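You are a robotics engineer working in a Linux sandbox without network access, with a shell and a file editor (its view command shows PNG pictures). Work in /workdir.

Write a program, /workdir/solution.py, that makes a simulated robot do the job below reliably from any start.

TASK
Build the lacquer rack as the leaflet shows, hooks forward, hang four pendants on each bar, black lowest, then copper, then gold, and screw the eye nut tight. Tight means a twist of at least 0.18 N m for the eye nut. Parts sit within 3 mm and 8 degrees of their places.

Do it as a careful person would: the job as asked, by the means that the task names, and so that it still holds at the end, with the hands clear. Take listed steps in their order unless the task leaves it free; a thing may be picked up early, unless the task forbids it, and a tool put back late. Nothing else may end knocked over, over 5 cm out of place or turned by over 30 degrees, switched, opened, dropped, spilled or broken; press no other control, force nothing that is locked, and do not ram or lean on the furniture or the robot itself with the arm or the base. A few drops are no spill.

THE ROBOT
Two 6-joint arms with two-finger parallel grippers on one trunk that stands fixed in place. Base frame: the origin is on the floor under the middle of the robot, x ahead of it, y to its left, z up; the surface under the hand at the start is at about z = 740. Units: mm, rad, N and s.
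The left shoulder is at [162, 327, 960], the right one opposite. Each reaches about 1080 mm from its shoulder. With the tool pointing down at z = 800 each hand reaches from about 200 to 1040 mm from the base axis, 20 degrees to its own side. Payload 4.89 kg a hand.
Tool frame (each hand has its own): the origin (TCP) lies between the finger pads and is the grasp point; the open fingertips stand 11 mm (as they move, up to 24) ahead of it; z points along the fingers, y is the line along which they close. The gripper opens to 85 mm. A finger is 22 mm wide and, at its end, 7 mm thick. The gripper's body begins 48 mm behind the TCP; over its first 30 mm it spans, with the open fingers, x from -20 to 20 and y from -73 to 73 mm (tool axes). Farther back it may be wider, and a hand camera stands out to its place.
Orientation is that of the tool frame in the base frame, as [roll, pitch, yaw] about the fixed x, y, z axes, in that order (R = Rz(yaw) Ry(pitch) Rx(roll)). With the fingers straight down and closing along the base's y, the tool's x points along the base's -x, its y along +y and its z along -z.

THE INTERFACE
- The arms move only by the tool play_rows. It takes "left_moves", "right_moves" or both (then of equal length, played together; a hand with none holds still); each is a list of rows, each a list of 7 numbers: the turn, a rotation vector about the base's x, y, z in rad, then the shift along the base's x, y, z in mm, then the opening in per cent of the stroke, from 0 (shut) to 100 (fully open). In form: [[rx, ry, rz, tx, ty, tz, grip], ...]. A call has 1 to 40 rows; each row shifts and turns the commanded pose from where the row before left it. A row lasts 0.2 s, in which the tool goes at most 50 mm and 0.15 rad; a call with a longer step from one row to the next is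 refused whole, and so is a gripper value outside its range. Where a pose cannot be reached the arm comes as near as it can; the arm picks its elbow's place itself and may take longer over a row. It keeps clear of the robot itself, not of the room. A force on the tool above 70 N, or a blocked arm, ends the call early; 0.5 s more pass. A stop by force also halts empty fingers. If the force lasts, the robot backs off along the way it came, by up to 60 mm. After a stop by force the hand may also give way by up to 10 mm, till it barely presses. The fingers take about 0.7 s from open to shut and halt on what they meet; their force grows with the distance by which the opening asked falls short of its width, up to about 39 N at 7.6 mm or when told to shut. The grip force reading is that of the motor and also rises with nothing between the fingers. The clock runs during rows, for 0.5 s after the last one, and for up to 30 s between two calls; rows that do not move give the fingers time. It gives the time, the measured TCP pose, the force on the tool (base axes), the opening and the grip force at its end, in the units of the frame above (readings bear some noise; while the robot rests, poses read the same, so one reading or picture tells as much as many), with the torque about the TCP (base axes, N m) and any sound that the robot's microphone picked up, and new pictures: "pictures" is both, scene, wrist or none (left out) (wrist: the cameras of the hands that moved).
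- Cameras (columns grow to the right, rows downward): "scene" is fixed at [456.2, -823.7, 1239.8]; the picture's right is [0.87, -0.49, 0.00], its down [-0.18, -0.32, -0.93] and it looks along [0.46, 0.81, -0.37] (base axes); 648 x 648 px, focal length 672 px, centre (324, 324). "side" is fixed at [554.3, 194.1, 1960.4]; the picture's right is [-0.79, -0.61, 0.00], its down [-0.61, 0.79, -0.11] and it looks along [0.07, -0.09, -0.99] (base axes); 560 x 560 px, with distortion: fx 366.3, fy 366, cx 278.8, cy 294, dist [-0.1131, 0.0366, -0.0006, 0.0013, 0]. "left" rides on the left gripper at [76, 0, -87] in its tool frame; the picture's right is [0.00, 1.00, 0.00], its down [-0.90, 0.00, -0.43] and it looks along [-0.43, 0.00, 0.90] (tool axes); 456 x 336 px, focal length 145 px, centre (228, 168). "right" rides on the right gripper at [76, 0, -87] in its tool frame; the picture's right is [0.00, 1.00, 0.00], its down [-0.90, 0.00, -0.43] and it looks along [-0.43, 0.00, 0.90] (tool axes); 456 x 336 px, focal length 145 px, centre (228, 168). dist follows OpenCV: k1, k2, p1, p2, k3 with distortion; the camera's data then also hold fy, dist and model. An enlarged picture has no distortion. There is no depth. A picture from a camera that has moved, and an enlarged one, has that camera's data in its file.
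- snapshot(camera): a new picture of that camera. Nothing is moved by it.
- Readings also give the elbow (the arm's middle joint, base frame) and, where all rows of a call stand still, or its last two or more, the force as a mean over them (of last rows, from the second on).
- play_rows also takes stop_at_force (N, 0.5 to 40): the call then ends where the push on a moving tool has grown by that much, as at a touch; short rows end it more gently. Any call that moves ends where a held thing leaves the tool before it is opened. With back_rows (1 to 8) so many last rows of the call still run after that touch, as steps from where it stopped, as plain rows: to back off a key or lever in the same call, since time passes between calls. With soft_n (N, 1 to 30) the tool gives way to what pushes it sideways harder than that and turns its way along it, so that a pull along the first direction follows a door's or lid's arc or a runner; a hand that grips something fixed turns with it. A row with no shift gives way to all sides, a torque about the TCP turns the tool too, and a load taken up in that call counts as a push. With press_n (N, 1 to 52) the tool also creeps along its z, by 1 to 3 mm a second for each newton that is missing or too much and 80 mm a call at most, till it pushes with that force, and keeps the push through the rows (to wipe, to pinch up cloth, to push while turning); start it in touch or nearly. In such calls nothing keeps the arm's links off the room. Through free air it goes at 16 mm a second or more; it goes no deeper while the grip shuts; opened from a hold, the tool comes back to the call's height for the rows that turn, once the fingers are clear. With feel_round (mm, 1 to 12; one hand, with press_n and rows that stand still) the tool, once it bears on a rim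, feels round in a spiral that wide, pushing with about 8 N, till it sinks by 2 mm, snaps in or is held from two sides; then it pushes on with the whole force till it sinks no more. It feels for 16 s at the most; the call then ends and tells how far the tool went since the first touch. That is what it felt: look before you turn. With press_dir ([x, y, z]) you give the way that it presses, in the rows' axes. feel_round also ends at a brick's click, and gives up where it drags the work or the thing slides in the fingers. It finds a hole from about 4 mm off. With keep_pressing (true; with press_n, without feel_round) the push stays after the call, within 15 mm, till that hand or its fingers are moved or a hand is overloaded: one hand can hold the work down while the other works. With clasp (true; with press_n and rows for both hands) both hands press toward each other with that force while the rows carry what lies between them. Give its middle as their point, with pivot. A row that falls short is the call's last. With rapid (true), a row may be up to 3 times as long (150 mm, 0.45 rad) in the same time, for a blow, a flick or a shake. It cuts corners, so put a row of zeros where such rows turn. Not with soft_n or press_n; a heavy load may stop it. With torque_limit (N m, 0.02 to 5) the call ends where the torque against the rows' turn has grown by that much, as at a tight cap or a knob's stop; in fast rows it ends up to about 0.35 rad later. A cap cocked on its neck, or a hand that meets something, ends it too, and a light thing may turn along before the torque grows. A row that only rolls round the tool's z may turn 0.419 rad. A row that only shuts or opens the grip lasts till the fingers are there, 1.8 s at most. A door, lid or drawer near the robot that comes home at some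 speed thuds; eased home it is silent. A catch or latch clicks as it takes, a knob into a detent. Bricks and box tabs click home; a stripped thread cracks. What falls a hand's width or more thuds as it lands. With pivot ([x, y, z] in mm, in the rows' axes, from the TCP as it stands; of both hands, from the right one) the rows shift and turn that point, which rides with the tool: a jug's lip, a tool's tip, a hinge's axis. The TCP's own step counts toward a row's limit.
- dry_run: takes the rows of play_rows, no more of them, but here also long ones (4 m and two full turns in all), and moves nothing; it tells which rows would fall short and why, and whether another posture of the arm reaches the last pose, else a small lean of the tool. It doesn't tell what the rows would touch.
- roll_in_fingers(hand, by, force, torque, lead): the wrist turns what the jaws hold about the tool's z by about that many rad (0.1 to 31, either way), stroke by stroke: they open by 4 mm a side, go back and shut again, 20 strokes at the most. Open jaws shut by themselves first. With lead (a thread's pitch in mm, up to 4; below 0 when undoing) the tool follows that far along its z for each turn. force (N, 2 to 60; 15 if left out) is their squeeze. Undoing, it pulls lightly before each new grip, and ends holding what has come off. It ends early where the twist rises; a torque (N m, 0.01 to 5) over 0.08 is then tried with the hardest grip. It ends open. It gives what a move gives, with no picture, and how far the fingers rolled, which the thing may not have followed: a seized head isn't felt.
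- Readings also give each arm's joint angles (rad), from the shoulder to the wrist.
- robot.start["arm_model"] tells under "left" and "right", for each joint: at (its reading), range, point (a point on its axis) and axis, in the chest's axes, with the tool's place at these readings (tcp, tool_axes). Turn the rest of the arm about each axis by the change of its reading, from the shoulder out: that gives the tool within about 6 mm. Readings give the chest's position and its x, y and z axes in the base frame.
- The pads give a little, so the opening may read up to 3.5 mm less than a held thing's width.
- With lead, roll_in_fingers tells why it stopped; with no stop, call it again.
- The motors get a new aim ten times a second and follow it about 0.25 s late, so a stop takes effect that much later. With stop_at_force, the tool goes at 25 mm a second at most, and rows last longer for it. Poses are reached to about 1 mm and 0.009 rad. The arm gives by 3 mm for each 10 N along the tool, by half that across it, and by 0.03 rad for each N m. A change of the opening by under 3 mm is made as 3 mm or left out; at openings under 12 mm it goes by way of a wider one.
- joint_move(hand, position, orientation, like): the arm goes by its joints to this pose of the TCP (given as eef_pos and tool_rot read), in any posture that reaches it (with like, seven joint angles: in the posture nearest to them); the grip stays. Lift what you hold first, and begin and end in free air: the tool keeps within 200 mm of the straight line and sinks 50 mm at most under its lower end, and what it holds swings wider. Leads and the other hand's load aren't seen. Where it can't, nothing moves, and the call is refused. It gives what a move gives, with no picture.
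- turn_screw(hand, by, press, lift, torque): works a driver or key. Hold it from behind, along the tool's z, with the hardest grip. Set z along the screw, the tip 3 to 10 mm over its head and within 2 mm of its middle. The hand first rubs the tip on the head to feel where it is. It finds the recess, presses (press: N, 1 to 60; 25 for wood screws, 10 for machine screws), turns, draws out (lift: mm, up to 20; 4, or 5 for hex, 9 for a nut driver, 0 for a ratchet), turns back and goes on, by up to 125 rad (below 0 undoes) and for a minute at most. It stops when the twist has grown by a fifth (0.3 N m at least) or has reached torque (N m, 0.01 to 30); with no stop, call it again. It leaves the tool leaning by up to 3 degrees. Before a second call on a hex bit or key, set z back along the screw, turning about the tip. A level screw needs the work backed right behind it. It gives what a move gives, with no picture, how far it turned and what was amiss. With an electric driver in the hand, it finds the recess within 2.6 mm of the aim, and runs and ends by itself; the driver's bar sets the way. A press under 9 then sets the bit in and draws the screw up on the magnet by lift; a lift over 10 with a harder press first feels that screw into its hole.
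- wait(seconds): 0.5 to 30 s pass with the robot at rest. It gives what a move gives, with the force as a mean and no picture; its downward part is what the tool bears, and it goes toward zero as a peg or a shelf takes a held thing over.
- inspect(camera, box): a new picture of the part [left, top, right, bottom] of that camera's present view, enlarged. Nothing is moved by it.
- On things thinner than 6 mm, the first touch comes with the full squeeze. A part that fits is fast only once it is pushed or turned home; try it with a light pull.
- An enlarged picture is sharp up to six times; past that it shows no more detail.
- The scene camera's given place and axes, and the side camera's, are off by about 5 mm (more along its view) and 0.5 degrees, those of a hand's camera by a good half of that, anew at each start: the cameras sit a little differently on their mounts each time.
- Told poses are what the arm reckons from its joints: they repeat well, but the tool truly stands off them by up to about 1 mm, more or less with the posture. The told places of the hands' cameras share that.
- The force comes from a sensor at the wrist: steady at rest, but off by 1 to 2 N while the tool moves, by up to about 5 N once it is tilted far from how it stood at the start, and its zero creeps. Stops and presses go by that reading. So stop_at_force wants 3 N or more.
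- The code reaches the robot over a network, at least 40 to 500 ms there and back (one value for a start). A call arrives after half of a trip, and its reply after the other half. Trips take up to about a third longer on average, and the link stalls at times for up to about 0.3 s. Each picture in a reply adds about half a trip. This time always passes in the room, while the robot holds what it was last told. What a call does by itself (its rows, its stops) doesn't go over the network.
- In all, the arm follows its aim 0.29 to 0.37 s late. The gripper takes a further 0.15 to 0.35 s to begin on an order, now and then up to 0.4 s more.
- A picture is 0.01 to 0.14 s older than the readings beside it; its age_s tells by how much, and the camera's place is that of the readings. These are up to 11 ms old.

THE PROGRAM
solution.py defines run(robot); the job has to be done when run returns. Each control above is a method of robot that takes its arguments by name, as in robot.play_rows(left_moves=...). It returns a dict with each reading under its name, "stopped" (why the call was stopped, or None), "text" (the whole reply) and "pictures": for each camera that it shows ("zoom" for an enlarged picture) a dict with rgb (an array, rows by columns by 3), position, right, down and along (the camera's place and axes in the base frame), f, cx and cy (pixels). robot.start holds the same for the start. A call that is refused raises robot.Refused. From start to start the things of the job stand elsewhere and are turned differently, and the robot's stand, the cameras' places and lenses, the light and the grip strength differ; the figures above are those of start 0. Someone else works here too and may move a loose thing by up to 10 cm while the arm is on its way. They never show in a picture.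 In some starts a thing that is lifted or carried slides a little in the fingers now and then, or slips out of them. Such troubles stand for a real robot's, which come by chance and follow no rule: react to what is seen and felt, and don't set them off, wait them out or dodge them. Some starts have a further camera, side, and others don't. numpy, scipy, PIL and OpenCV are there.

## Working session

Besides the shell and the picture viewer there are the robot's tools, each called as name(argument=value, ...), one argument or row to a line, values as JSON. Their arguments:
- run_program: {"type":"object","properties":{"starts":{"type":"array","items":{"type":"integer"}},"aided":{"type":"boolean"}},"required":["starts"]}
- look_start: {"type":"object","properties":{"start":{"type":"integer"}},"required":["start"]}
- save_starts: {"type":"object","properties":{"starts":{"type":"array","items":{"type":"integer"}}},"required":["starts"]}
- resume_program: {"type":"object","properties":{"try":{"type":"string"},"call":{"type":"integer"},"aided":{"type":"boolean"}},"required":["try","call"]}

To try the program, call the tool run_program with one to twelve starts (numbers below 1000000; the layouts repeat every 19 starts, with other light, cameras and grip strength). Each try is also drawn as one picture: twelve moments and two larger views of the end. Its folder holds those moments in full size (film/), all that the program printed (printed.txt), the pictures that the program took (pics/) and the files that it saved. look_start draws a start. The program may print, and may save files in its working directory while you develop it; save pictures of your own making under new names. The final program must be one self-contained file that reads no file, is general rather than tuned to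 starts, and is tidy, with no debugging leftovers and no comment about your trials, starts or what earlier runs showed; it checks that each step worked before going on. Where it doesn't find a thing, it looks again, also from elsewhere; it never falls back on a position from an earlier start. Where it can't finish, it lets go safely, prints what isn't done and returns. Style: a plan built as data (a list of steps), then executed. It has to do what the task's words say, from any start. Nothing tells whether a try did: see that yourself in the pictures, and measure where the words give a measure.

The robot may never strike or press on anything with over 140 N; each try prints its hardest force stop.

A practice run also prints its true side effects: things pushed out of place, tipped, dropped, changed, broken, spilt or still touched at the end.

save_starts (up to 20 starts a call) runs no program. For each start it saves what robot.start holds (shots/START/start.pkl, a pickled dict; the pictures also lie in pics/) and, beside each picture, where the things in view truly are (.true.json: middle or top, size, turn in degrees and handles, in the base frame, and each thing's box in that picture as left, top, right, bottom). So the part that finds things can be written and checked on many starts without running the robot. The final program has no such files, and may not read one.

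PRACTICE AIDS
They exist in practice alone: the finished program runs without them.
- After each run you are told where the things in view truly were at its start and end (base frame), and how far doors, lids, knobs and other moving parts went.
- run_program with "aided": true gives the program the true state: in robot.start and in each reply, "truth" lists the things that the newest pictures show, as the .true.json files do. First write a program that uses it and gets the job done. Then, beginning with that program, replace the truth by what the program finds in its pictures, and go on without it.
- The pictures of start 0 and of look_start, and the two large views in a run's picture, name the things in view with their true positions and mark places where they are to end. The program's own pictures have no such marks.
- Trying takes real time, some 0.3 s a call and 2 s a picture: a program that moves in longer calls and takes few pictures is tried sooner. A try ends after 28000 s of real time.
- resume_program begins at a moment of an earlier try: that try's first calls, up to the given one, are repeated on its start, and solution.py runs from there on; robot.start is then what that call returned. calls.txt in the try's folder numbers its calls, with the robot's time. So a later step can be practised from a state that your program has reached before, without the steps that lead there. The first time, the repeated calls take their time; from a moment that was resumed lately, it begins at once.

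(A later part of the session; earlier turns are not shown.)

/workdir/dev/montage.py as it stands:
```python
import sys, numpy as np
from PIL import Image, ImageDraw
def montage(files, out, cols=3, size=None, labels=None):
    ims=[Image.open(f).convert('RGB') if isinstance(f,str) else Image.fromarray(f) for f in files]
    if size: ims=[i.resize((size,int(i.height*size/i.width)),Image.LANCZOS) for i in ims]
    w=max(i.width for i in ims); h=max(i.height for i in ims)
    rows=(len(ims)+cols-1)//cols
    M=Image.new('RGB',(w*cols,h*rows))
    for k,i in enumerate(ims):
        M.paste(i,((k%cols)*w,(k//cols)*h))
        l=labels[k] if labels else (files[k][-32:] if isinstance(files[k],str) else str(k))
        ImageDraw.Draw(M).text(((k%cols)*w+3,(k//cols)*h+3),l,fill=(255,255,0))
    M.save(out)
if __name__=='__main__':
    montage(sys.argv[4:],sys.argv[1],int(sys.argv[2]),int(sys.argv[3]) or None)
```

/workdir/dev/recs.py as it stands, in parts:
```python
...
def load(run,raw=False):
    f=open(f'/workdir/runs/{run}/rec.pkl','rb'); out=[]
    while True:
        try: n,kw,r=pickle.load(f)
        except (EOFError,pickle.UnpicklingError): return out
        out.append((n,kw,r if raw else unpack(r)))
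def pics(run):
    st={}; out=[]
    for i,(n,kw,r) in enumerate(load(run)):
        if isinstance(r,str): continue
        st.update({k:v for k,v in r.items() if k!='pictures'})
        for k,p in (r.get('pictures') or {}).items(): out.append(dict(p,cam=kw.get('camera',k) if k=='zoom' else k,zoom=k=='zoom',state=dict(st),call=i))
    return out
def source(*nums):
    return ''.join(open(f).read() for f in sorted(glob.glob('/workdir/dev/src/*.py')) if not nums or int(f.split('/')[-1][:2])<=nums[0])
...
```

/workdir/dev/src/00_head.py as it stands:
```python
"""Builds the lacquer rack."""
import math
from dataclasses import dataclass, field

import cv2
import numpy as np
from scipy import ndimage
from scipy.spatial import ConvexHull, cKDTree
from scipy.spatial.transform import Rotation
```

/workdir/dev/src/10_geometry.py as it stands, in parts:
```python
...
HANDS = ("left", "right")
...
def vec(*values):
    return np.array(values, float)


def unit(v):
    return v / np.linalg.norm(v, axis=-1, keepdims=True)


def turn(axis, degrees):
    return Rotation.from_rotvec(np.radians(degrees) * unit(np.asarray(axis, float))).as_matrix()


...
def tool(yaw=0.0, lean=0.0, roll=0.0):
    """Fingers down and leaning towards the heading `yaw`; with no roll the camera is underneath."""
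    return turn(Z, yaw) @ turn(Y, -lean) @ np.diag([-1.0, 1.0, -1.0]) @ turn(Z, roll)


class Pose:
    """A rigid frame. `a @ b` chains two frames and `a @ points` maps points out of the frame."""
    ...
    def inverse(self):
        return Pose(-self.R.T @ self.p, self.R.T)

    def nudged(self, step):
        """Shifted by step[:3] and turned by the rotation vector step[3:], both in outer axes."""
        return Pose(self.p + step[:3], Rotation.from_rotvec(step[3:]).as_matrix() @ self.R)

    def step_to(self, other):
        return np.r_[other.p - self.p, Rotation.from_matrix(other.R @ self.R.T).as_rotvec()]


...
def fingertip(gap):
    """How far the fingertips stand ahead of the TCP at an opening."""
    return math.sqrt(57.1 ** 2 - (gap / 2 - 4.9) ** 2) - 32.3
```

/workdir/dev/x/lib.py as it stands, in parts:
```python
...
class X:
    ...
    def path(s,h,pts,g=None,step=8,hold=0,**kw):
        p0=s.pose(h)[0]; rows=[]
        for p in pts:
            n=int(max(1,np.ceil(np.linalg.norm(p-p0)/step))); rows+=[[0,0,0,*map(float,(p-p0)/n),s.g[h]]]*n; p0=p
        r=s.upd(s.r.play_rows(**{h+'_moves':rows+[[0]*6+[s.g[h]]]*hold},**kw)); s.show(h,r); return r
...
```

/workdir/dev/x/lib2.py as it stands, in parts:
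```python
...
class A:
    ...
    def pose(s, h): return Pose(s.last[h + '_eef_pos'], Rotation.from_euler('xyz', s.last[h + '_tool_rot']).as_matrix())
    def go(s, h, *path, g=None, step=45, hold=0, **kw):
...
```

View /workdir/dev/v/m1.png

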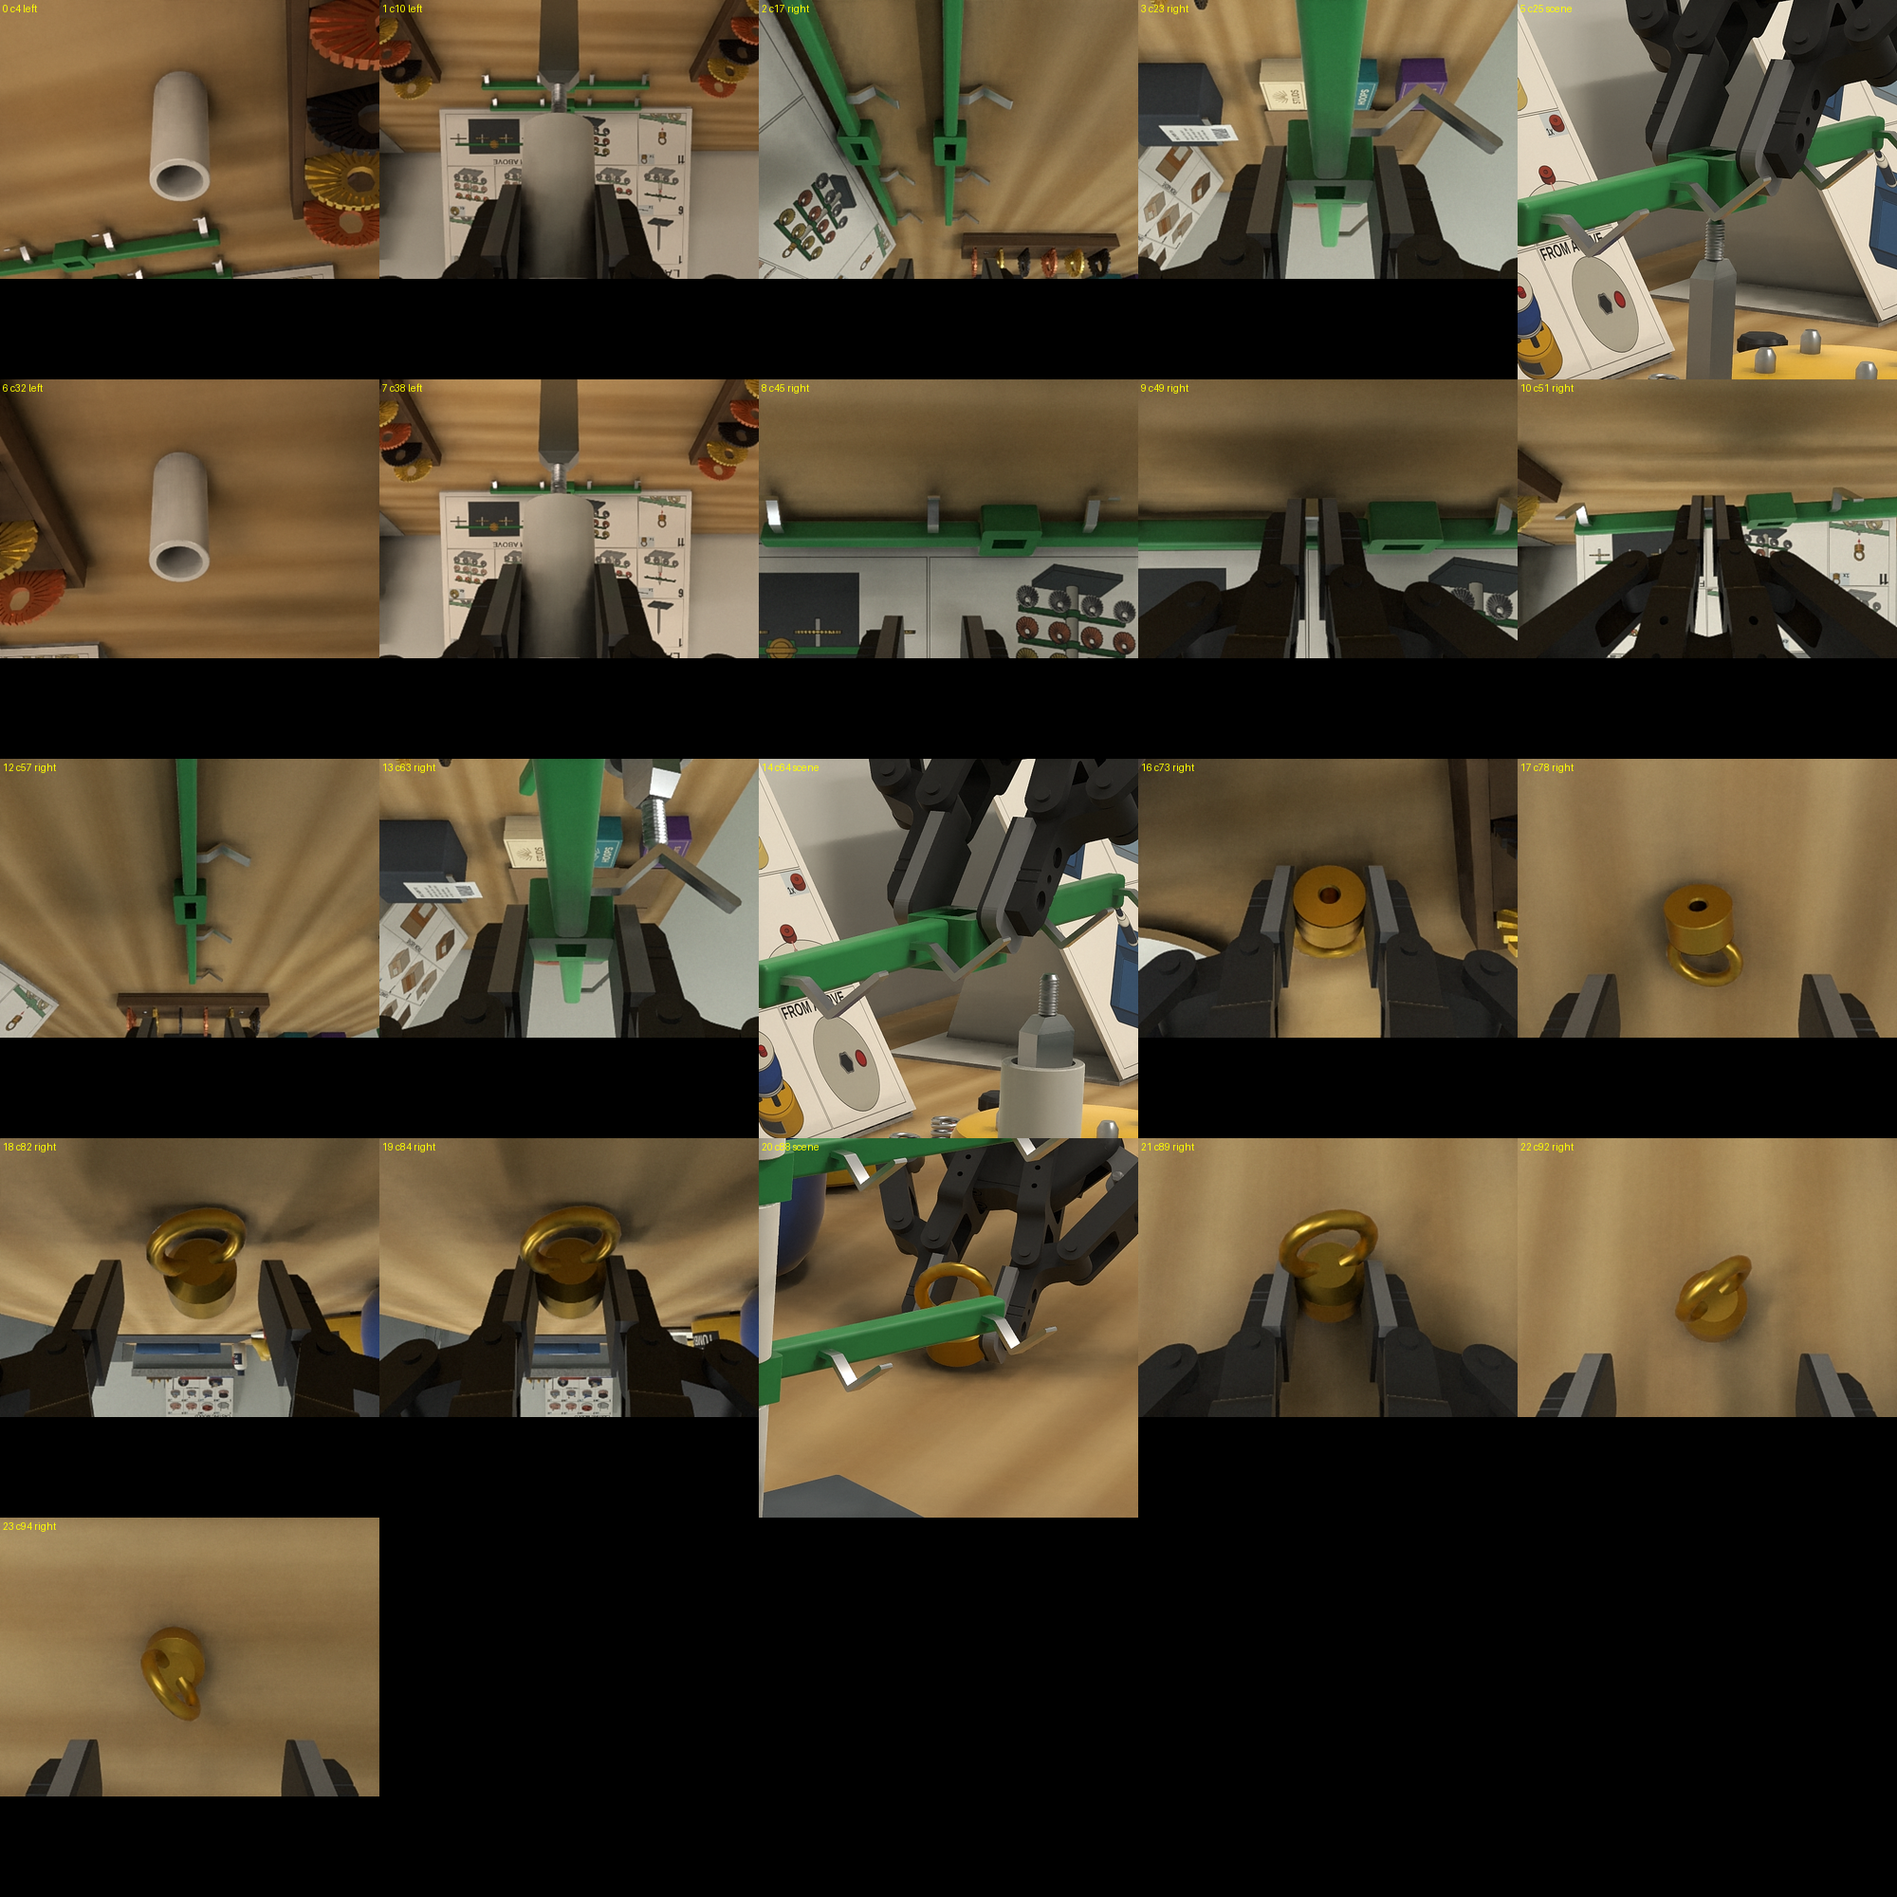

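```bash
cd /workdir
cat > dev/src/20_shapes.py <<'E'


# ---------------------------------------------------------------- shapes

def box(xs, ys, zs):
    return np.array([(x, y, z) for x in xs for y in ys for z in zs], float)


def circle(radius, z=0.0, count=20):
    a = np.arange(count) * 2 * np.pi / count
    return np.c_[radius * np.cos(a), radius * np.sin(a), np.full(count, z)]


def turned(*profile):
    """A body of revolution about z from (radius, height) pairs."""
    return np.vstack([circle(radius, z) for radius, z in profile])


class Piece:
    """A convex body, given by its corners."""

    def __init__(self, corners):
        hull = ConvexHull(corners)
        self.corners = corners[hull.vertices]
        self.faces = corners[hull.simplices]
        self.planes = np.unique(hull.equations.round(4), axis=0)
        self.middle = (self.corners.min(0) + self.corners.max(0)) / 2
        self.radius = np.linalg.norm(self.corners - self.middle, axis=1).max()

    def distance(self, points):
        """A lower bound of each point's distance from the body, below zero inside it."""
        return (points @ self.planes[:, :3].T + self.planes[:, 3]).max(-1)

    def crosses(self, eye, points, reach):
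        """Whether the lines from `eye` to `reach` times as far as each point pass through the body."""
        slope = (points - eye) @ self.planes[:, :3].T
        meet = -(self.planes[:, :3] @ eye + self.planes[:, 3]) / np.where(slope == 0, 1e-12, slope)
        enter = np.where(slope < 0, meet, 0).max(1)
        leave = np.where(slope >= 0, meet, reach).min(1)
        return enter < np.minimum(leave, reach)

    def skin(self, spacing):
        points = []
        for face in self.faces:
            n = int(np.linalg.norm(face - face[[1, 2, 0]], axis=1).max() / spacing * 1.5) + 1
            i, j = np.triu_indices(n + 1)
            points.append(np.c_[i, j - i, n - j] / n @ face)
        return np.vstack(points)


def thin_out(points, spacing):
    return points[np.unique(np.round(points / spacing).astype(int), axis=0, return_index=True)[1]]


class Shape:
    """Convex pieces of one colour, further pieces of other colours, and the rims of through holes."""

    def __init__(self, coloured, other=(), holes=()):
        self.coloured = [Piece(c) for c in coloured]
        self.pieces = self.coloured + [Piece(c) for c in other]
        self.holes = holes
        self.corners = np.vstack([piece.corners for piece in self.pieces])

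    @functools.cached_property
    def skin(self):
        return thin_out(np.vstack([piece.skin(3.0) for piece in self.pieces]), 3.0)

    def hides(self, pose, eye, points, reach=1.0, but=None):
        back = pose.inverse()
        eye, points = back @ eye, back @ points
        hidden = np.zeros(len(points), bool)
        for piece in self.pieces:
            if piece is not but:
                hidden |= piece.crosses(eye, points, reach)
        return hidden


# Every part's frame has x forward and z up, as the part sits in the finished rack.
PLATE_TOP, POST_TOP, STUD_TOP = 16.0, 224.0, 238.0
SLEEVE_LENGTH, HUB_HEIGHT = 54.0, 16.0
HOOKS = (-38.0, 38.0, -114.0, 114.0)
HOOK_LINE = ((4, 10), (10, 10), (20, 2), (34, 14))
PENDANT_RADIUS, EYE_HEIGHT = 25.0, 8.0
HUNG = vec(19.8, 0, -10)
SLOTS = np.arange(-90.0, 91, 36)
SLOT_HEIGHT = 30.0
NUT_RADIUS, RING_RADIUS, RING_WIRE, RING_HEIGHT = 13.0, 13.5, 2.65, 28.8


def hook_pieces():
    return [np.vstack([box([x], (y - 2.5, y + 2.5), (z - 1.2, z + 1.2)) for x, z in ends])
            for y in HOOKS for ends in zip(HOOK_LINE, HOOK_LINE[1:])]


def ring_pieces():
    wire = circle(RING_WIRE, count=10) + (0, RING_RADIUS, 0)
    cuts = [wire @ turn(X, a).T + RING_HEIGHT * Z for a in np.arange(-60, 241, 25)]
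    return [np.vstack(pair) for pair in zip(cuts, cuts[1:])]


DISC = turned((PENDANT_RADIUS - 0.4, -1.5), (PENDANT_RADIUS - 0.4, 1.5))[:, [2, 0, 1]]
EYE = (circle(1.0, count=12) * (6.6, 8.0, 0))[:, [2, 0, 1]] + EYE_HEIGHT * Z
SHAPES = {
    "foot": Shape([box((-30, 80), (-80, 80), (0.5, PLATE_TOP - 0.5))],
                  [np.vstack([box((-4, 4), (-8, 8), (PLATE_TOP, POST_TOP - 7)), box((-3, 3), (-3, 3), [POST_TOP])]),
                   turned((3, POST_TOP), (3, STUD_TOP))]),
    "sleeve": Shape([turned((13, 0), (13, SLEEVE_LENGTH))]),
    "bar": Shape([box((-4, 4), (-122.5, 122.5), (2, 14)), box((-11, 11), (-14, 14), (0, HUB_HEIGHT))], hook_pieces()),
    "pendant": Shape([DISC], holes=[EYE]),
    "nut": Shape([turned((NUT_RADIUS, 0), (NUT_RADIUS, 13.3), (9.5, 17))] + ring_pieces()),
    "stand": Shape([box((-109, 109), (-30.5, 30.5), (0, 19))], [DISC + (x, 0, SLOT_HEIGHT) for x in SLOTS]),
}


@functools.lru_cache(maxsize=None)
def hand_shape(gap):
    """The gripper with its camera at an opening, in the tool frame."""
    inner, tip = gap / 2, fingertip(gap)
    elbow_y, elbow_z = np.interp(gap, (0, 85), (55.5, 62.0)), np.interp(gap, (0, 42, 85), (-64.0, -75.0, -88.0))
    finger = [
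        np.vstack([box((-11, 11), (inner, inner + 7), (tip - 37.5, tip - 3)), box((-8, 8), (inner, inner + 7), [tip])]),
        np.vstack([box((-8, 8), (inner + 7, inner + 10), [tip - 5]), box((-13.5, 13.5), (inner + 2, inner + 15), [tip - 34])]),
        np.vstack([box((-13.5, 13.5), (inner + 2, inner + 15), [tip - 34]),
                   box((-13.5, 13.5), (inner + 2, inner + 32), (tip - 47, tip - 56))]),
        np.vstack([box((-19.5, 19.5), (inner + 2, inner + 14), (tip - 39, tip - 50)), box((-19.5, 19.5), (7, 20), (-72, -84))]),
        np.vstack([box((-13.5, 13.5), (inner + 20, inner + 32), (tip - 47, tip - 56)),
                   box((-13.5, 13.5), (elbow_y - 7, elbow_y + 7), (elbow_z - 7, elbow_z + 7))]),
        np.vstack([box((-13.5, 13.5), (elbow_y - 7, elbow_y + 7), (elbow_z - 7, elbow_z + 7)),
                   box((-13.5, 13.5), (24, 37), (-77, -91))]),
    ]
    body = [np.vstack([box((-14, 14), (-15, 15), [-48]), box((-30, 30), (-38, 38), (-76, -103))]),
            turned((38.5, -100), (40, -150)),
            box((-56, -30), (-16, 16), (-121, -82))]
    camera = [box((-14, 14), (-15, 15), (-30, -1)) @ turn(Y, -25.5).T + (76, 0, -87), box((30, 90), (-15, 15), (-128, -106))]
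    return Shape(finger + [c * (1, -1, 1) for c in finger] + body, camera)
E
sed -i 's/^import math/import functools\nimport math/' dev/src/00_head.py
cat > dev/src/30_camera.py <<'E'


# ---------------------------------------------------------------- the hand cameras

PICTURE_SIZE, FOCAL_LENGTH = vec(456, 336), 145.2
NOMINAL_MOUNT = Pose((76.3, 0, -87.1), unit(np.array([[0, 1, 0], [-0.9028, 0, -0.43], [-0.43, 0, 0.9028]])).T)
MOUNT_SPREAD = vec(2.5, 2.5, 2.5, 0.005, 0.005, 0.005)
# Stretches of the open gripper's outline as its camera sees it (one side, tool frame).
GRIPPER_OUTLINE = np.array([
    [[10.78, 42.48, 7.53], [11.11, 48.11, 7.69]], [[-2.66, 41.8, 9.17], [8.2, 41.54, 8.61]],
    [[-9.18, 41.91, -24.55], [-8.36, 41.51, 3.74]], [[14.42, 46.24, 0.77], [14.51, 46.35, -4.3]],
    [[10.49, 52.86, -8.43], [10.55, 52.92, -24.62]], [[22.69, 15.5, -65.41], [22.67, 27.7, -51.16]],
    [[13.4, 8.01, -50.01], [13.38, 14.05, -50.02]], [[10.56, 1.71, -49.97], [13.03, 6.66, -50.01]],
    [[17.16, 14.94, -54.91], [17.23, 17.55, -56.36]], [[17.18, 18.12, -56.82], [17.11, 19.89, -58.61]]])


def sample(image, pixels):
    """The image between its pixels; `pixels` has any shape that ends in (column, row)."""
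    spots = pixels.reshape(-1, 2).astype(np.float32)
    rows = np.resize(spots, (len(spots) // 1024 + 1, 1024, 2))
    values = cv2.remap(image, rows, None, cv2.INTER_LINEAR, borderMode=cv2.BORDER_REPLICATE)
    return values.reshape(-1, *image.shape[2:])[:len(spots)].reshape(*pixels.shape[:-1], *image.shape[2:])


def ramp(value, low, high):
    return np.clip((value - low) / (high - low), 0, 1)


def log_colours(rgb):
    """Redness, yellowness and brightness, as logarithms."""
    red, green, blue = np.log(np.moveaxis(rgb, -1, 0) + 5)
    return np.stack([red - green, green - blue, (red + green + blue) / 3], -1)


class View:
    """One picture of a hand camera, with the camera's frame and the hand that stands in its way."""

    def __init__(self, picture, camera, hand_pose=None, gap=85, bench=None):
        self.rgb = cv2.GaussianBlur(picture["rgb"].astype(np.float32), (0, 0), 0.6)
        self.focal = picture["f"]
        self.centre = vec(picture["cx"], picture["cy"]) - 0.5
        self.camera, self.hand_pose, self.hand, self.bench = camera, hand_pose, hand_shape(round(gap)), bench

    def project(self, points):
        local = (points - self.camera.p) @ self.camera.R
        return local[..., :2] / np.maximum(local[..., 2:], 1e-3) * self.focal + self.centre

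    def frames(self, pixels, border=1.0):
        return ((pixels >= border) & (pixels <= PICTURE_SIZE - 1 - border)).all(-1)

    def behind_hand(self, points):
        back = self.hand_pose.inverse()
        eye, points = back @ self.camera.p, back @ points
        return np.any([piece.crosses(eye, points, 1.0) for piece in self.hand.coloured], 0)

    @functools.cached_property
    def hand_mask(self):
        mask = np.zeros(self.rgb.shape[:2], np.float32)
        for piece in self.hand.coloured:
            if piece.middle[2] > -95:
                pixels = np.clip(self.project(self.hand_pose @ piece.corners), -9000, 9000)
                cv2.fillConvexPoly(mask, cv2.convexHull(pixels.astype(np.int32)), 1.0)
        return cv2.dilate(mask, np.ones((5, 5), np.uint8))

    def shows(self, points):
        """Pixels of far points, and whether each is in the picture and clear of the hand."""
        pixels = self.project(points)
        return pixels, self.frames(pixels) & (sample(self.hand_mask, pixels) < 0.5)


def calibrate_mount(picture):
    """Finds the camera's place on the hand from the outline of the open gripper in its picture."""
    points, tangents = [], []
    for mirror in (1, -1):
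        for a, b in GRIPPER_OUTLINE * (1, mirror, 1):
            n = max(3, int(np.linalg.norm(b - a) / 1.5))
            points.append(a + (np.arange(n)[:, None] + 0.5) / n * (b - a))
            tangents.append(np.tile(unit(b - a) * mirror, (n, 1)))
    points, tangents = np.vstack(points), np.vstack(tangents)
    view = View(picture, NOMINAL_MOUNT)
    grey, zoom = view.rgb.mean(2), view.focal / FOCAL_LENGTH

    def project(offset, where):
        view.camera = NOMINAL_MOUNT.nudged(offset * MOUNT_SPREAD)
        return view.project(where)

    offset = np.zeros(6)
    for reach in (9 * zoom, 6 * zoom, 4 * zoom, 2.5 * zoom, 2, 1.5, 1.5):
        pixels = project(offset, points)
        normals = unit(project(offset, points + 0.01 * tangents) - pixels)[:, ::-1] * (1, -1)
        steps = np.arange(-reach - 1, reach + 1.01, 0.25)
        profile = sample(grey, pixels[:, None] + steps[:, None] * normals[:, None])
        rise, steps = profile[:, 8:] - profile[:, :-8], steps[4:-4]
        contrast = rise / (profile[:, 8:] + profile[:, :-8] + 20)
        rise = rise * (np.abs(steps - steps[contrast.argmax(1), None]) <= 1.01)
        peak = np.maximum(rise - rise.max(1, keepdims=True) / 2, 0)
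        edges = pixels + normals * (peak @ steps / (peak.sum(1) + 1e-9))[:, None]
        trust = ramp(contrast.max(1), 0.08, 0.23)
        for _ in range(4):
            miss = ((project(offset, points) - edges) * normals).sum(1)
            slopes = np.stack([((project(offset + d, points) - edges) * normals).sum(1) - miss
                               for d in 1e-3 * np.eye(6)], 1) / 1e-3
            weights = trust / (1 + (4 * miss / reach) ** 2) ** 2 * (4 / reach) ** 2
            offset -= np.linalg.solve(slopes.T @ (slopes * weights[:, None]) + np.eye(6),
                                      slopes.T @ (weights * miss) + offset)
    return NOMINAL_MOUNT.nudged(offset * MOUNT_SPREAD), float(np.mean(trust * (np.abs(miss) < 0.8)))
E
cat > dev/common.py <<'E'
import sys,pickle,json,glob,time; sys.path.insert(0,'/workdir/dev')
import recs
from montage import montage
exec(compile(recs.source(),'src','exec'))
np.set_printoptions(precision=2,suppress=True,linewidth=200)
def tpose(s,h): return Pose(s[h+'_eef_pos'],Rotation.from_euler('xyz',s[h+'_tool_rot']).as_matrix())
def told(p): return Pose(p['position'],np.array([p['right'],p['down'],p['along']]).T)
def truth(start):
    T={}
    for f in glob.glob(f'/workdir/shots/{start%19}/pics/*.true.json'):
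        for t in json.load(open(f))['things']: T[(t['name'],tuple(t['centre']))]=t
    return list(T.values())
def tpart(t):
    n=t['name']; c=np.array(t['centre']); R=turn(Z,t['yaw']-90)
    if 'foot' in n: return 'foot',Pose(c-25*R[:,0]-119*Z,R)
    if 'bar' in n: return 'bar',Pose(c-11.5*R[:,0]-8*Z,R)
    if 'sleeve' in n: return 'sleeve',Pose(c-27*Z)
    return n.split()[0],Pose(c,R)
def shot(s): return pickle.load(open(f'/workdir/shots/{s}/start.pkl','rb'))
E
cat > /tmp/a.py <<'E'
exec(open('dev/common.py').read())
k=np.array([1,1,1,1e3,1e3,1e3])
for s in range(4):
    P=recs.pics(f'009_start{s}')
    for h in HANDS:
        out=[]
        for p in P:
            if p['cam']==h and (not p['zoom'] or p['f']>280):
                m,q=calibrate_mount(p); out.append(np.r_[NOMINAL_MOUNT.step_to(m)*k,q,p['f']])
        out=np.array(out); z=out[:,7]>200; print(s,h,'2x',out[z][0,:7],'1x mean',out[~z].mean(0)[:7],'sd',out[~z].std(0)[:6])
E
python3 /tmp/a.py
```

```text
0 left 2x [-3.53  0.13  2.21 -2.18 -0.66 -5.79  0.81] 1x mean [-3.48  0.2   2.38 -1.81 -2.22 -4.95  0.85] sd [0.07 0.05 0.04 0.27 0.82 0.5 ]
0 right 2x [ 1.8   0.37 -0.51  0.08 -1.02  2.79  0.85] 1x mean [ 1.53  0.24 -0.67 -1.12  3.63  2.38  0.85] sd [0.05 0.05 0.04 0.3  0.41 0.61]
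1 left 2x [-1.21 -0.83 -0.19 -0.99  3.78  1.65  0.72] 1x mean [-1.08 -0.84  0.1  -1.28 -0.95  1.61  0.87] sd [0.03 0.04 0.04 0.28 0.63 0.53]
1 right 2x [-0.84  1.13 -0.55  1.58 -4.15 -0.3   0.89] 1x mean [-0.87  1.01 -0.58  0.42 -2.53 -1.32  0.84] sd [0.09 0.03 0.09 0.71 1.43 0.68]
2 left 2x [ 1.59  0.49 -2.55  1.68 -2.27 -1.38  0.67] 1x mean [ 1.66  0.26 -2.53 -1.05 -1.94 -3.27  0.87] sd [0.05 0.05 0.04 0.63 0.73 0.58]
2 right 2x [-0.17 -1.03  0.2   2.19 -0.05 -0.34  0.65] 1x mean [-0.11 -0.86  0.23  2.99 -0.68  2.35  0.87] sd [0.06 0.05 0.07 0.39 0.86 0.7 ]
3 left 2x [-0.55 -0.75  0.38 -0.48  0.14  0.56  0.17] 1x mean [-1.8  -0.62  4.49  0.58  0.35 -0.68  0.33] sd [0.95 1.22 1.37 5.32 1.16 2.59]
3 right 2x [-2.91 -0.27  3.83 -0.72  0.94 -0.93  0.63] 1x mean [-2.74 -0.15  4.07 -1.25 -3.57  0.55  0.76] sd [0.07 0.05 0.06 1.13 1.03 0.73]
```

```bash
cd /workdir; cat > /tmp/a.py <<'E'
exec(open('dev/common.py').read())
out=[]
for s,h in ((3,'left'),(3,'right'),(2,'right'),(0,'right')):
    P=recs.pics(f'009_start{s}')
    for p in P:
        if p['cam']==h and p['f']>280:
            m,q=calibrate_mount(p); v=View(p,m,Pose(),85); im=cv2.resize(p['rgb'],None,fx=2,fy=2)
            print(p['state'][h+'_finger_gap'])
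            for mir in(1,-1):
                for a in v.project(GRIPPER_OUTLINE*(1,mir,1)): cv2.line(im,*[tuple((x*2+.5).round().astype(int).tolist()) for x in a],(255,0,0))
            cv2.drawContours(im,cv2.findContours(cv2.resize(v.hand_mask,None,fx=2,fy=2).astype('u1'),1,1)[0],-1,(0,255,255),1)
            out.append(im)
montage(out,'dev/v/m1.png',2)
E
python3 /tmp/a.py
```

```text
85.1
85.1
85.2
85.1
```

View /workdir/dev/v/m1.png

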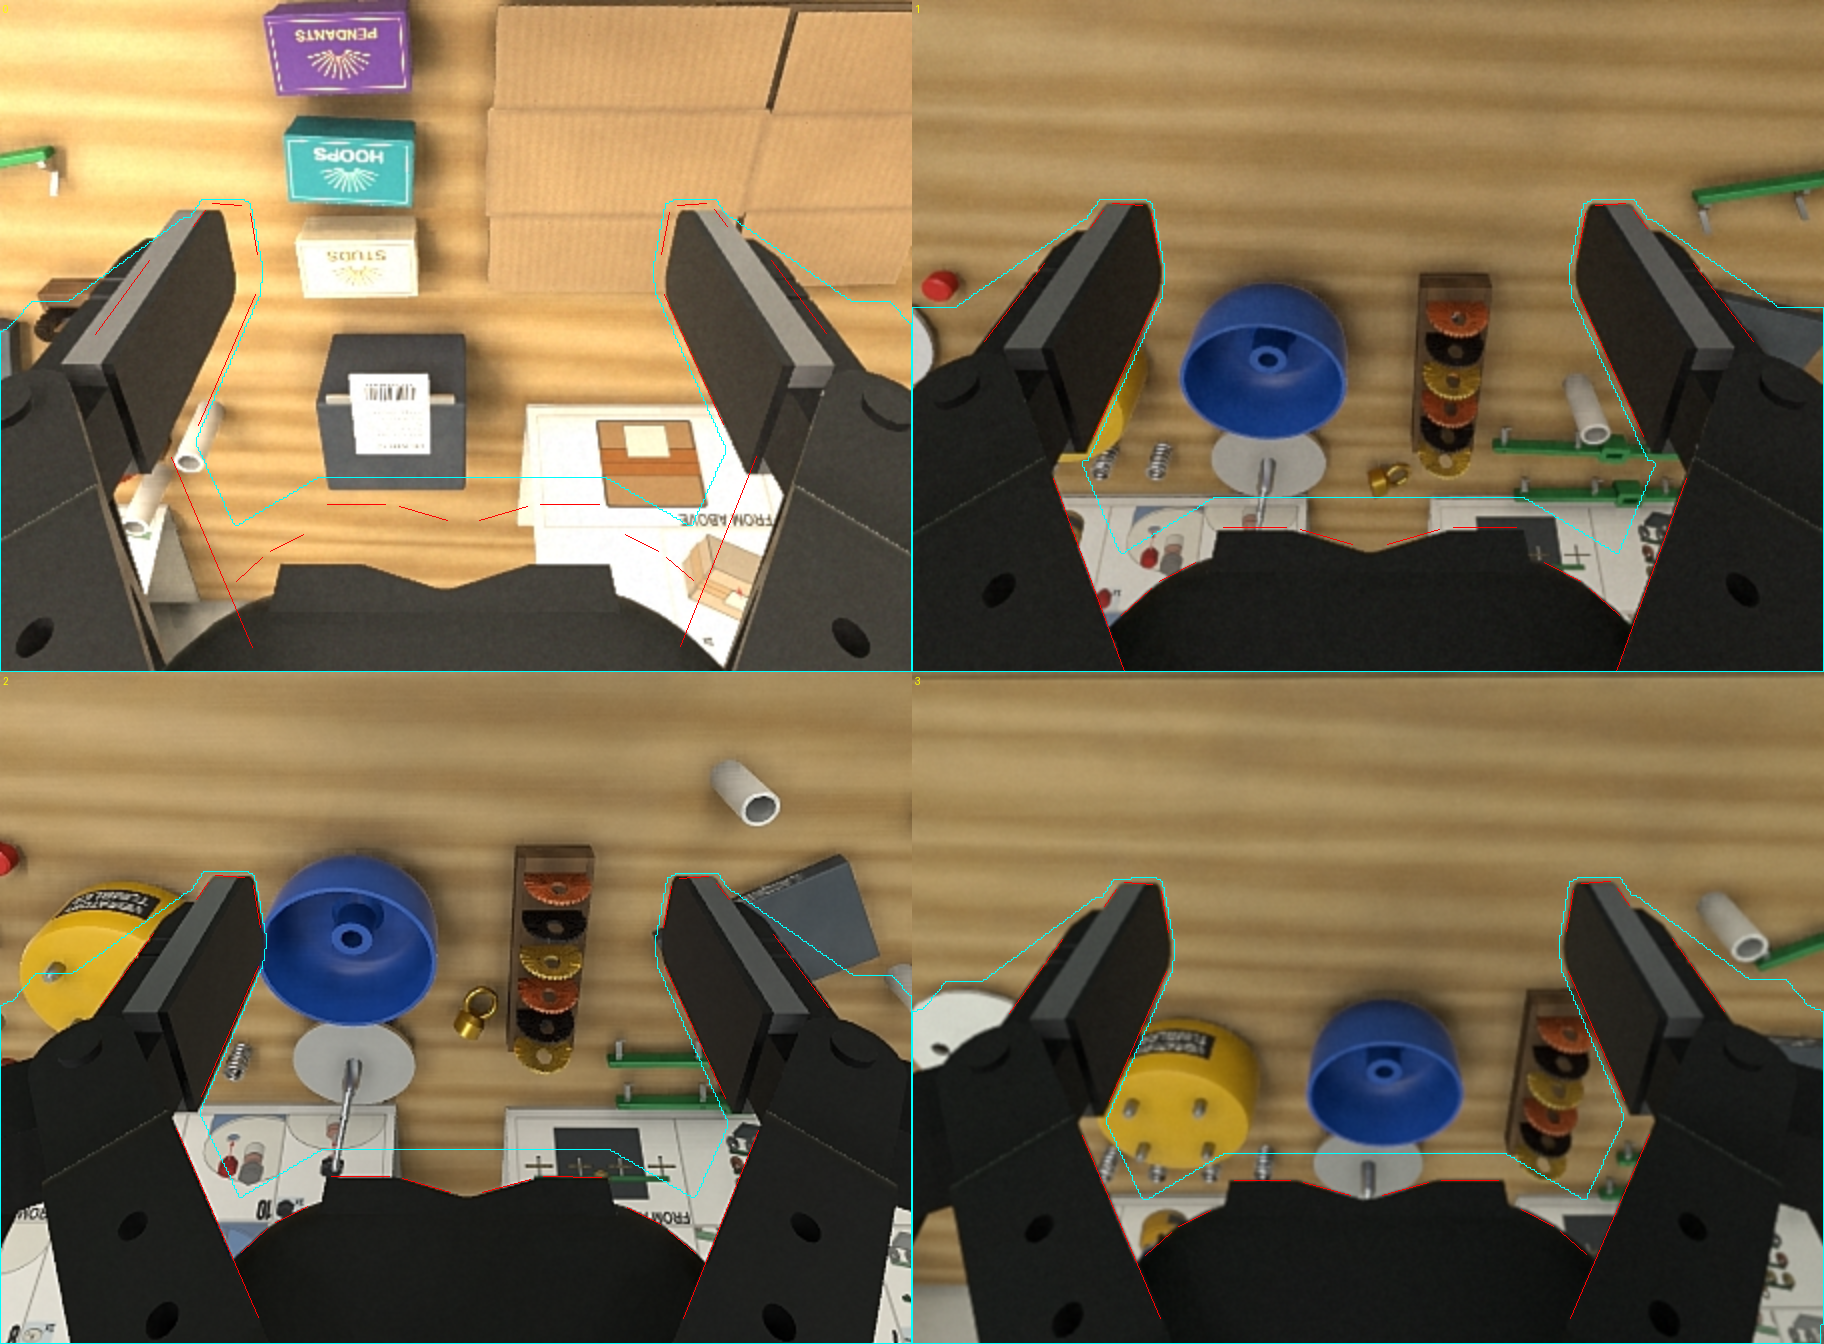

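```bash
cd /workdir; python3 - <<'E'
s=open('dev/src/30_camera.py').read()
i=s.index('def calibrate_mount')
s=s[:i]+'''def calibrate_mount(picture):
    """The camera's place on the hand, from the outline of the open gripper, and the share of it that was seen."""
    points, tangents = [], []
    for mirror in (1, -1):
        for a, b in GRIPPER_OUTLINE * (1, mirror, 1):
            n = max(3, int(np.linalg.norm(b - a) / 1.5))
            points.append(a + (np.arange(n)[:, None] + 0.5) / n * (b - a))
            tangents.append(np.tile(unit(b - a) * mirror, (n, 1)))
    points, tangents = np.vstack(points), np.vstack(tangents)
    view = View(picture, NOMINAL_MOUNT)
    grey = view.rgb.mean(2)
    normals = unit(view.project(points + 0.01 * tangents) - view.project(points))[:, ::-1] * (1, -1)

    def project(offset):
        """The outline's pixels; the seventh number widens it, as blur and exposure do."""
        view.camera = NOMINAL_MOUNT.nudged(offset[:6] * MOUNT_SPREAD)
        return view.project(points) + 0.3 * offset[6] * normals

    def contrast(offset, width):
        pixels = project(offset)
        outside, inside = sample(grey, pixels + width * normals), sample(grey, pixels - width * normals)
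        return np.minimum((outside - inside) / (outside + inside + 20), 0.35).mean()

    offset = np.zeros(7)
    for spread, width in ((1.3, 7), (0.3, 3)):
        trials = offset + spread * scatter(3, 1200) @ np.eye(3, 7)
        offset = max(trials, key=lambda trial: contrast(trial, width))
    for reach in (6, 4, 2.5, 2, 1.5):
        pixels = project(offset)
        steps = np.arange(-reach - 1, reach + 1.01, 0.25)
        profile = sample(grey, pixels[:, None] + steps[:, None] * normals[:, None])
        rise, steps = profile[:, 8:] - profile[:, :-8], steps[4:-4]
        strength = rise / (profile[:, 8:] + profile[:, :-8] + 20)
        rise = rise * (np.abs(steps - steps[strength.argmax(1), None]) <= 1.51)
        peak = np.maximum(rise - rise.max(1, keepdims=True) / 2, 0)
        edges = pixels + normals * (peak @ steps / (peak.sum(1) + 1e-9))[:, None]
        trust = ramp(strength.max(1), 0.05, 0.18)
        for _ in range(4):
            miss, *others = [((project(offset + d) - edges) * normals).sum(1) for d in 1e-3 * np.eye(8, 7, -1)]
            slopes = (np.array(others) - miss).T / 1e-3
            weights = trust / (1 + (3 * miss / reach) ** 2) ** 2 * (2 / reach) ** 2
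            offset = offset - np.linalg.solve(slopes.T @ (slopes * weights[:, None]) + np.eye(7),
                                              slopes.T @ (weights * miss) + offset)
    return NOMINAL_MOUNT.nudged(offset[:6] * MOUNT_SPREAD), float(np.mean(trust * (np.abs(miss) < 1)))
'''
s=s.replace('''def log_colours''','''@functools.lru_cache(maxsize=None)
def scatter(dimensions, count):
    """Evenly spread points in a ball of radius 2.5, the first at its middle."""
    points = qmc.Halton(dimensions, scramble=False).random(count * 2 ** max(dimensions - 2, 1)) * 2 - 1
    return 2.5 * np.vstack([np.zeros(dimensions), points[np.linalg.norm(points, axis=1) < 1][:count]])


def log_colours''')
open('dev/src/30_camera.py','w').write(s)
s=open('dev/src/00_head.py').read().replace("import Rotation\n","import Rotation\nfrom scipy.stats import qmc\n")
open('dev/src/00_head.py','w').write(s)
E
cat > /tmp/a.py <<'E'
src=open('dev/common.py').read().replace("recs.source()","recs.source().replace('    return NOMINAL_MOUNT.nudged(offset[:6]','    global DBG; DBG=dict(locals())\\n    return NOMINAL_MOUNT.nudged(offset[:6]')")
exec(src)
ps=[shot(s)['pictures'][h] for s in range(57) for h in HANDS]+[p for s in range(4) for p in recs.pics(f'009_start{s}') if p['cam'] in HANDS and p['f']>280]
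def wts():
    W=[]
    for m in(1,-1):
        for i,(a,b) in enumerate(GRIPPER_OUTLINE):
            n=max(3,int(np.linalg.norm(b-a)/1.5)); w=(np.arange(n)+.5)/n
            x=np.zeros((n,20)); x[:,2*i]=1-w; x[:,2*i+1]=w; W.append(x)
    return np.vstack(W)
for rnd in range(3):
    W=wts(); E=GRIPPER_OUTLINE.reshape(20,3); ray=unit(E-NOMINAL_MOUNT.p); nrm=unit(np.cross(ray,np.repeat(GRIPPER_OUTLINE[:,1]-GRIPPER_OUTLINE[:,0],2,0)))
    sd=np.r_[np.full(20,.5),np.where(np.arange(20)<6,.15,3.)]; H=np.diag(1/sd**2); g=np.zeros(40); Q=[]; rms=[]
    for p in ps:
        m,q=calibrate_mount(p); D=DBG; v=D['view']; v.camera=m; P=D['points']; mir=np.where(np.arange(len(P))[:,None]<len(P)//2,1,[1,-1,1])
        B=np.stack([((v.project(P+1e-3*W[:,j%20,None]*d*mir)-v.project(P))*D['normals']).sum(1)/1e-3 for j,d in enumerate(np.vstack([nrm,ray]))],1)
        A=D['slopes']; w=D['weights']; r=D['miss']; Haa=A.T@(A*w[:,None])+np.eye(7); Hab=A.T@(B*w[:,None])
        H+=B.T@(B*w[:,None])-Hab.T@np.linalg.solve(Haa,Hab); g+=B.T@(w*r)
        Q.append(np.r_[D['offset']*np.r_[MOUNT_SPREAD*[1,1,1,1e3,1e3,1e3],.3],q]); rms.append(np.sqrt(np.average(r**2,weights=w)))
    Q=np.array(Q); print('mean',Q[:114].mean(0),'sd',Q[:114].std(0),'minq',np.sort(Q[:,7])[:5],'rms',np.mean(rms[:114]),np.mean(rms[114:]))
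    print('corr',np.corrcoef(Q[:114,:6].T)[:3,3:].ravel()); print(Q[114:]-Q[:8])
    d=-np.linalg.solve(H,g); print('depth',d[20:])
    GRIPPER_OUTLINE=(E+d[:20,None]*nrm+d[20:,None]*ray).reshape(10,2,3)
print(GRIPPER_OUTLINE.round(2).tolist()); pickle.dump(GRIPPER_OUTLINE,open('/tmp/go.pkl','wb'))
E
time python3 /tmp/a.py
```

```text
mean [-0.22  0.02  0.35 -0.01  0.22 -0.16  0.04  0.86] sd [1.89 1.25 2.54 2.65 1.83 2.78 0.1  0.05] minq [0.58 0.62 0.74 0.76 0.76] rms 0.16117440637708802 0.1687786816730264
corr [-0.06  0.46 -0.07 -0.47  0.15 -0.42 -0.12  0.24  0.08]
[[-0.03 -0.01  0.   -0.2   0.14 -0.23  0.25  0.02]
 [-0.    0.09  0.    0.66 -0.32  0.25  0.3   0.01]
 [ 0.08 -0.02  0.06 -0.3  -1.33  0.41  0.25  0.02]
 [ 0.07 -0.01  0.06  0.86 -1.04 -1.02  0.32 -0.02]
 [ 0.04 -0.02  0.01  1.12 -0.9  -1.    0.3   0.02]
 [ 0.02  0.05  0.04  0.75 -0.5   0.19  0.34  0.08]
 [-1.78 -0.1   0.96 -3.33  5.42 -2.7   0.54  0.2 ]
 [-0.14 -0.22  0.04  0.21  0.35 -2.34  0.23 -0.08]]
depth [-0.   -0.   -0.01 -0.01 -0.03 -0.01  0.29  0.24  0.17 -0.06  1.89  2.47 -0.84 -0.86 -3.02 -1.5   3.12  2.79  2.79  3.14]
mean [ 0.09  0.02  0.03 -0.03  0.06 -0.12 -0.03  0.87] sd [1.92 1.33 2.61 2.53 1.54 2.69 0.1  0.05] minq [0.59 0.63 0.64 0.76 0.78] rms 0.14948406812395926 0.14875571349852845
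corr [-0.05  0.44 -0.04 -0.32  0.13 -0.3  -0.12  0.16  0.03]
[[-0.03 -0.02  0.02 -0.22  0.03 -0.33  0.21  0.02]
 [ 0.01  0.07  0.    0.58 -0.65  0.19  0.22  0.01]
 [ 0.09 -0.03  0.04 -0.31 -1.32  0.24  0.18  0.02]
 [ 0.1   0.01  0.06  0.85 -1.39 -0.78  0.24 -0.02]
 [ 0.08 -0.07  0.05  0.75 -1.44 -1.22  0.23  0.02]
 [ 0.09  0.05  0.07  0.92 -1.17  0.01  0.27  0.08]
 [-1.62 -0.22  1.09 -6.57  3.37 -2.1   0.39  0.24]
 [-0.11 -0.22  0.1   0.32 -0.29 -2.36  0.18  0.03]]
depth [-0.   -0.   -0.01 -0.01 -0.02 -0.01  0.34  0.32  0.13  0.19  1.07  1.2  -0.13 -0.04 -0.82 -0.05  1.6   1.56  1.67  1.6 ]
mean [ 0.07  0.03  0.07 -0.04  0.09 -0.01 -0.03  0.87] sd [1.94 1.37 2.67 2.5  1.5  2.64 0.1  0.05] minq [0.6  0.76 0.78 0.78 0.78] rms 0.14583348518752426 0.13616672686829026
corr [-0.04  0.38 -0.06 -0.24  0.13 -0.23 -0.12  0.18  0.09]
[[-0.04 -0.03  0.03 -0.27  0.04 -0.32  0.22  0.02]
 [ 0.01  0.08  0.01  0.62 -0.8   0.23  0.21  0.01]
 [ 0.08 -0.03  0.05 -0.34 -1.31  0.21  0.18  0.02]
 [ 0.1   0.02  0.06  0.98 -1.43 -0.76  0.23 -0.02]
 [ 0.1  -0.08  0.07  0.79 -1.63 -1.3   0.22  0.02]
 [ 0.09  0.05  0.08  0.96 -1.24 -0.03  0.27  0.08]
 [-1.86 -0.16  0.95 -4.27  6.15 -2.88  0.4   0.28]
 [-0.07 -0.21  0.14  0.18 -0.76 -2.11  0.19  0.03]]
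depth [-0.   -0.   -0.01 -0.01 -0.02 -0.01  0.27  0.28  0.05  0.18  0.28  0.37 -0.06  0.01 -0.29  0.05  0.63  0.68  0.72  0.64]
[[[10.9, 42.47, 7.6], [11.1, 48.11, 7.67]], [[-2.65, 41.91, 9.1], [8.22, 41.66, 8.53]], [[-9.09, 41.95, -24.59], [-8.3, 41.57, 3.71]], [[14.12, 46.82, 1.45], [14.15, 46.82, -3.68]], [[10.46, 53.24, -8.19], [10.51, 53.27, -24.43]], [[19.78, 16.54, -64.41], [19.57, 29.49, -49.26]], [[14.17, 7.9, -50.71], [14.03, 13.88, -50.64]], [[14.05, 1.67, -52.2], [14.21, 6.58, -50.96]], [[12.5, 16.03, -52.54], [12.85, 18.78, -54.21]], [[12.7, 19.44, -54.58], [12.44, 21.42, -56.4]]]
real	0m49.913s
user	0m49.527s
sys	0m0.274s
```

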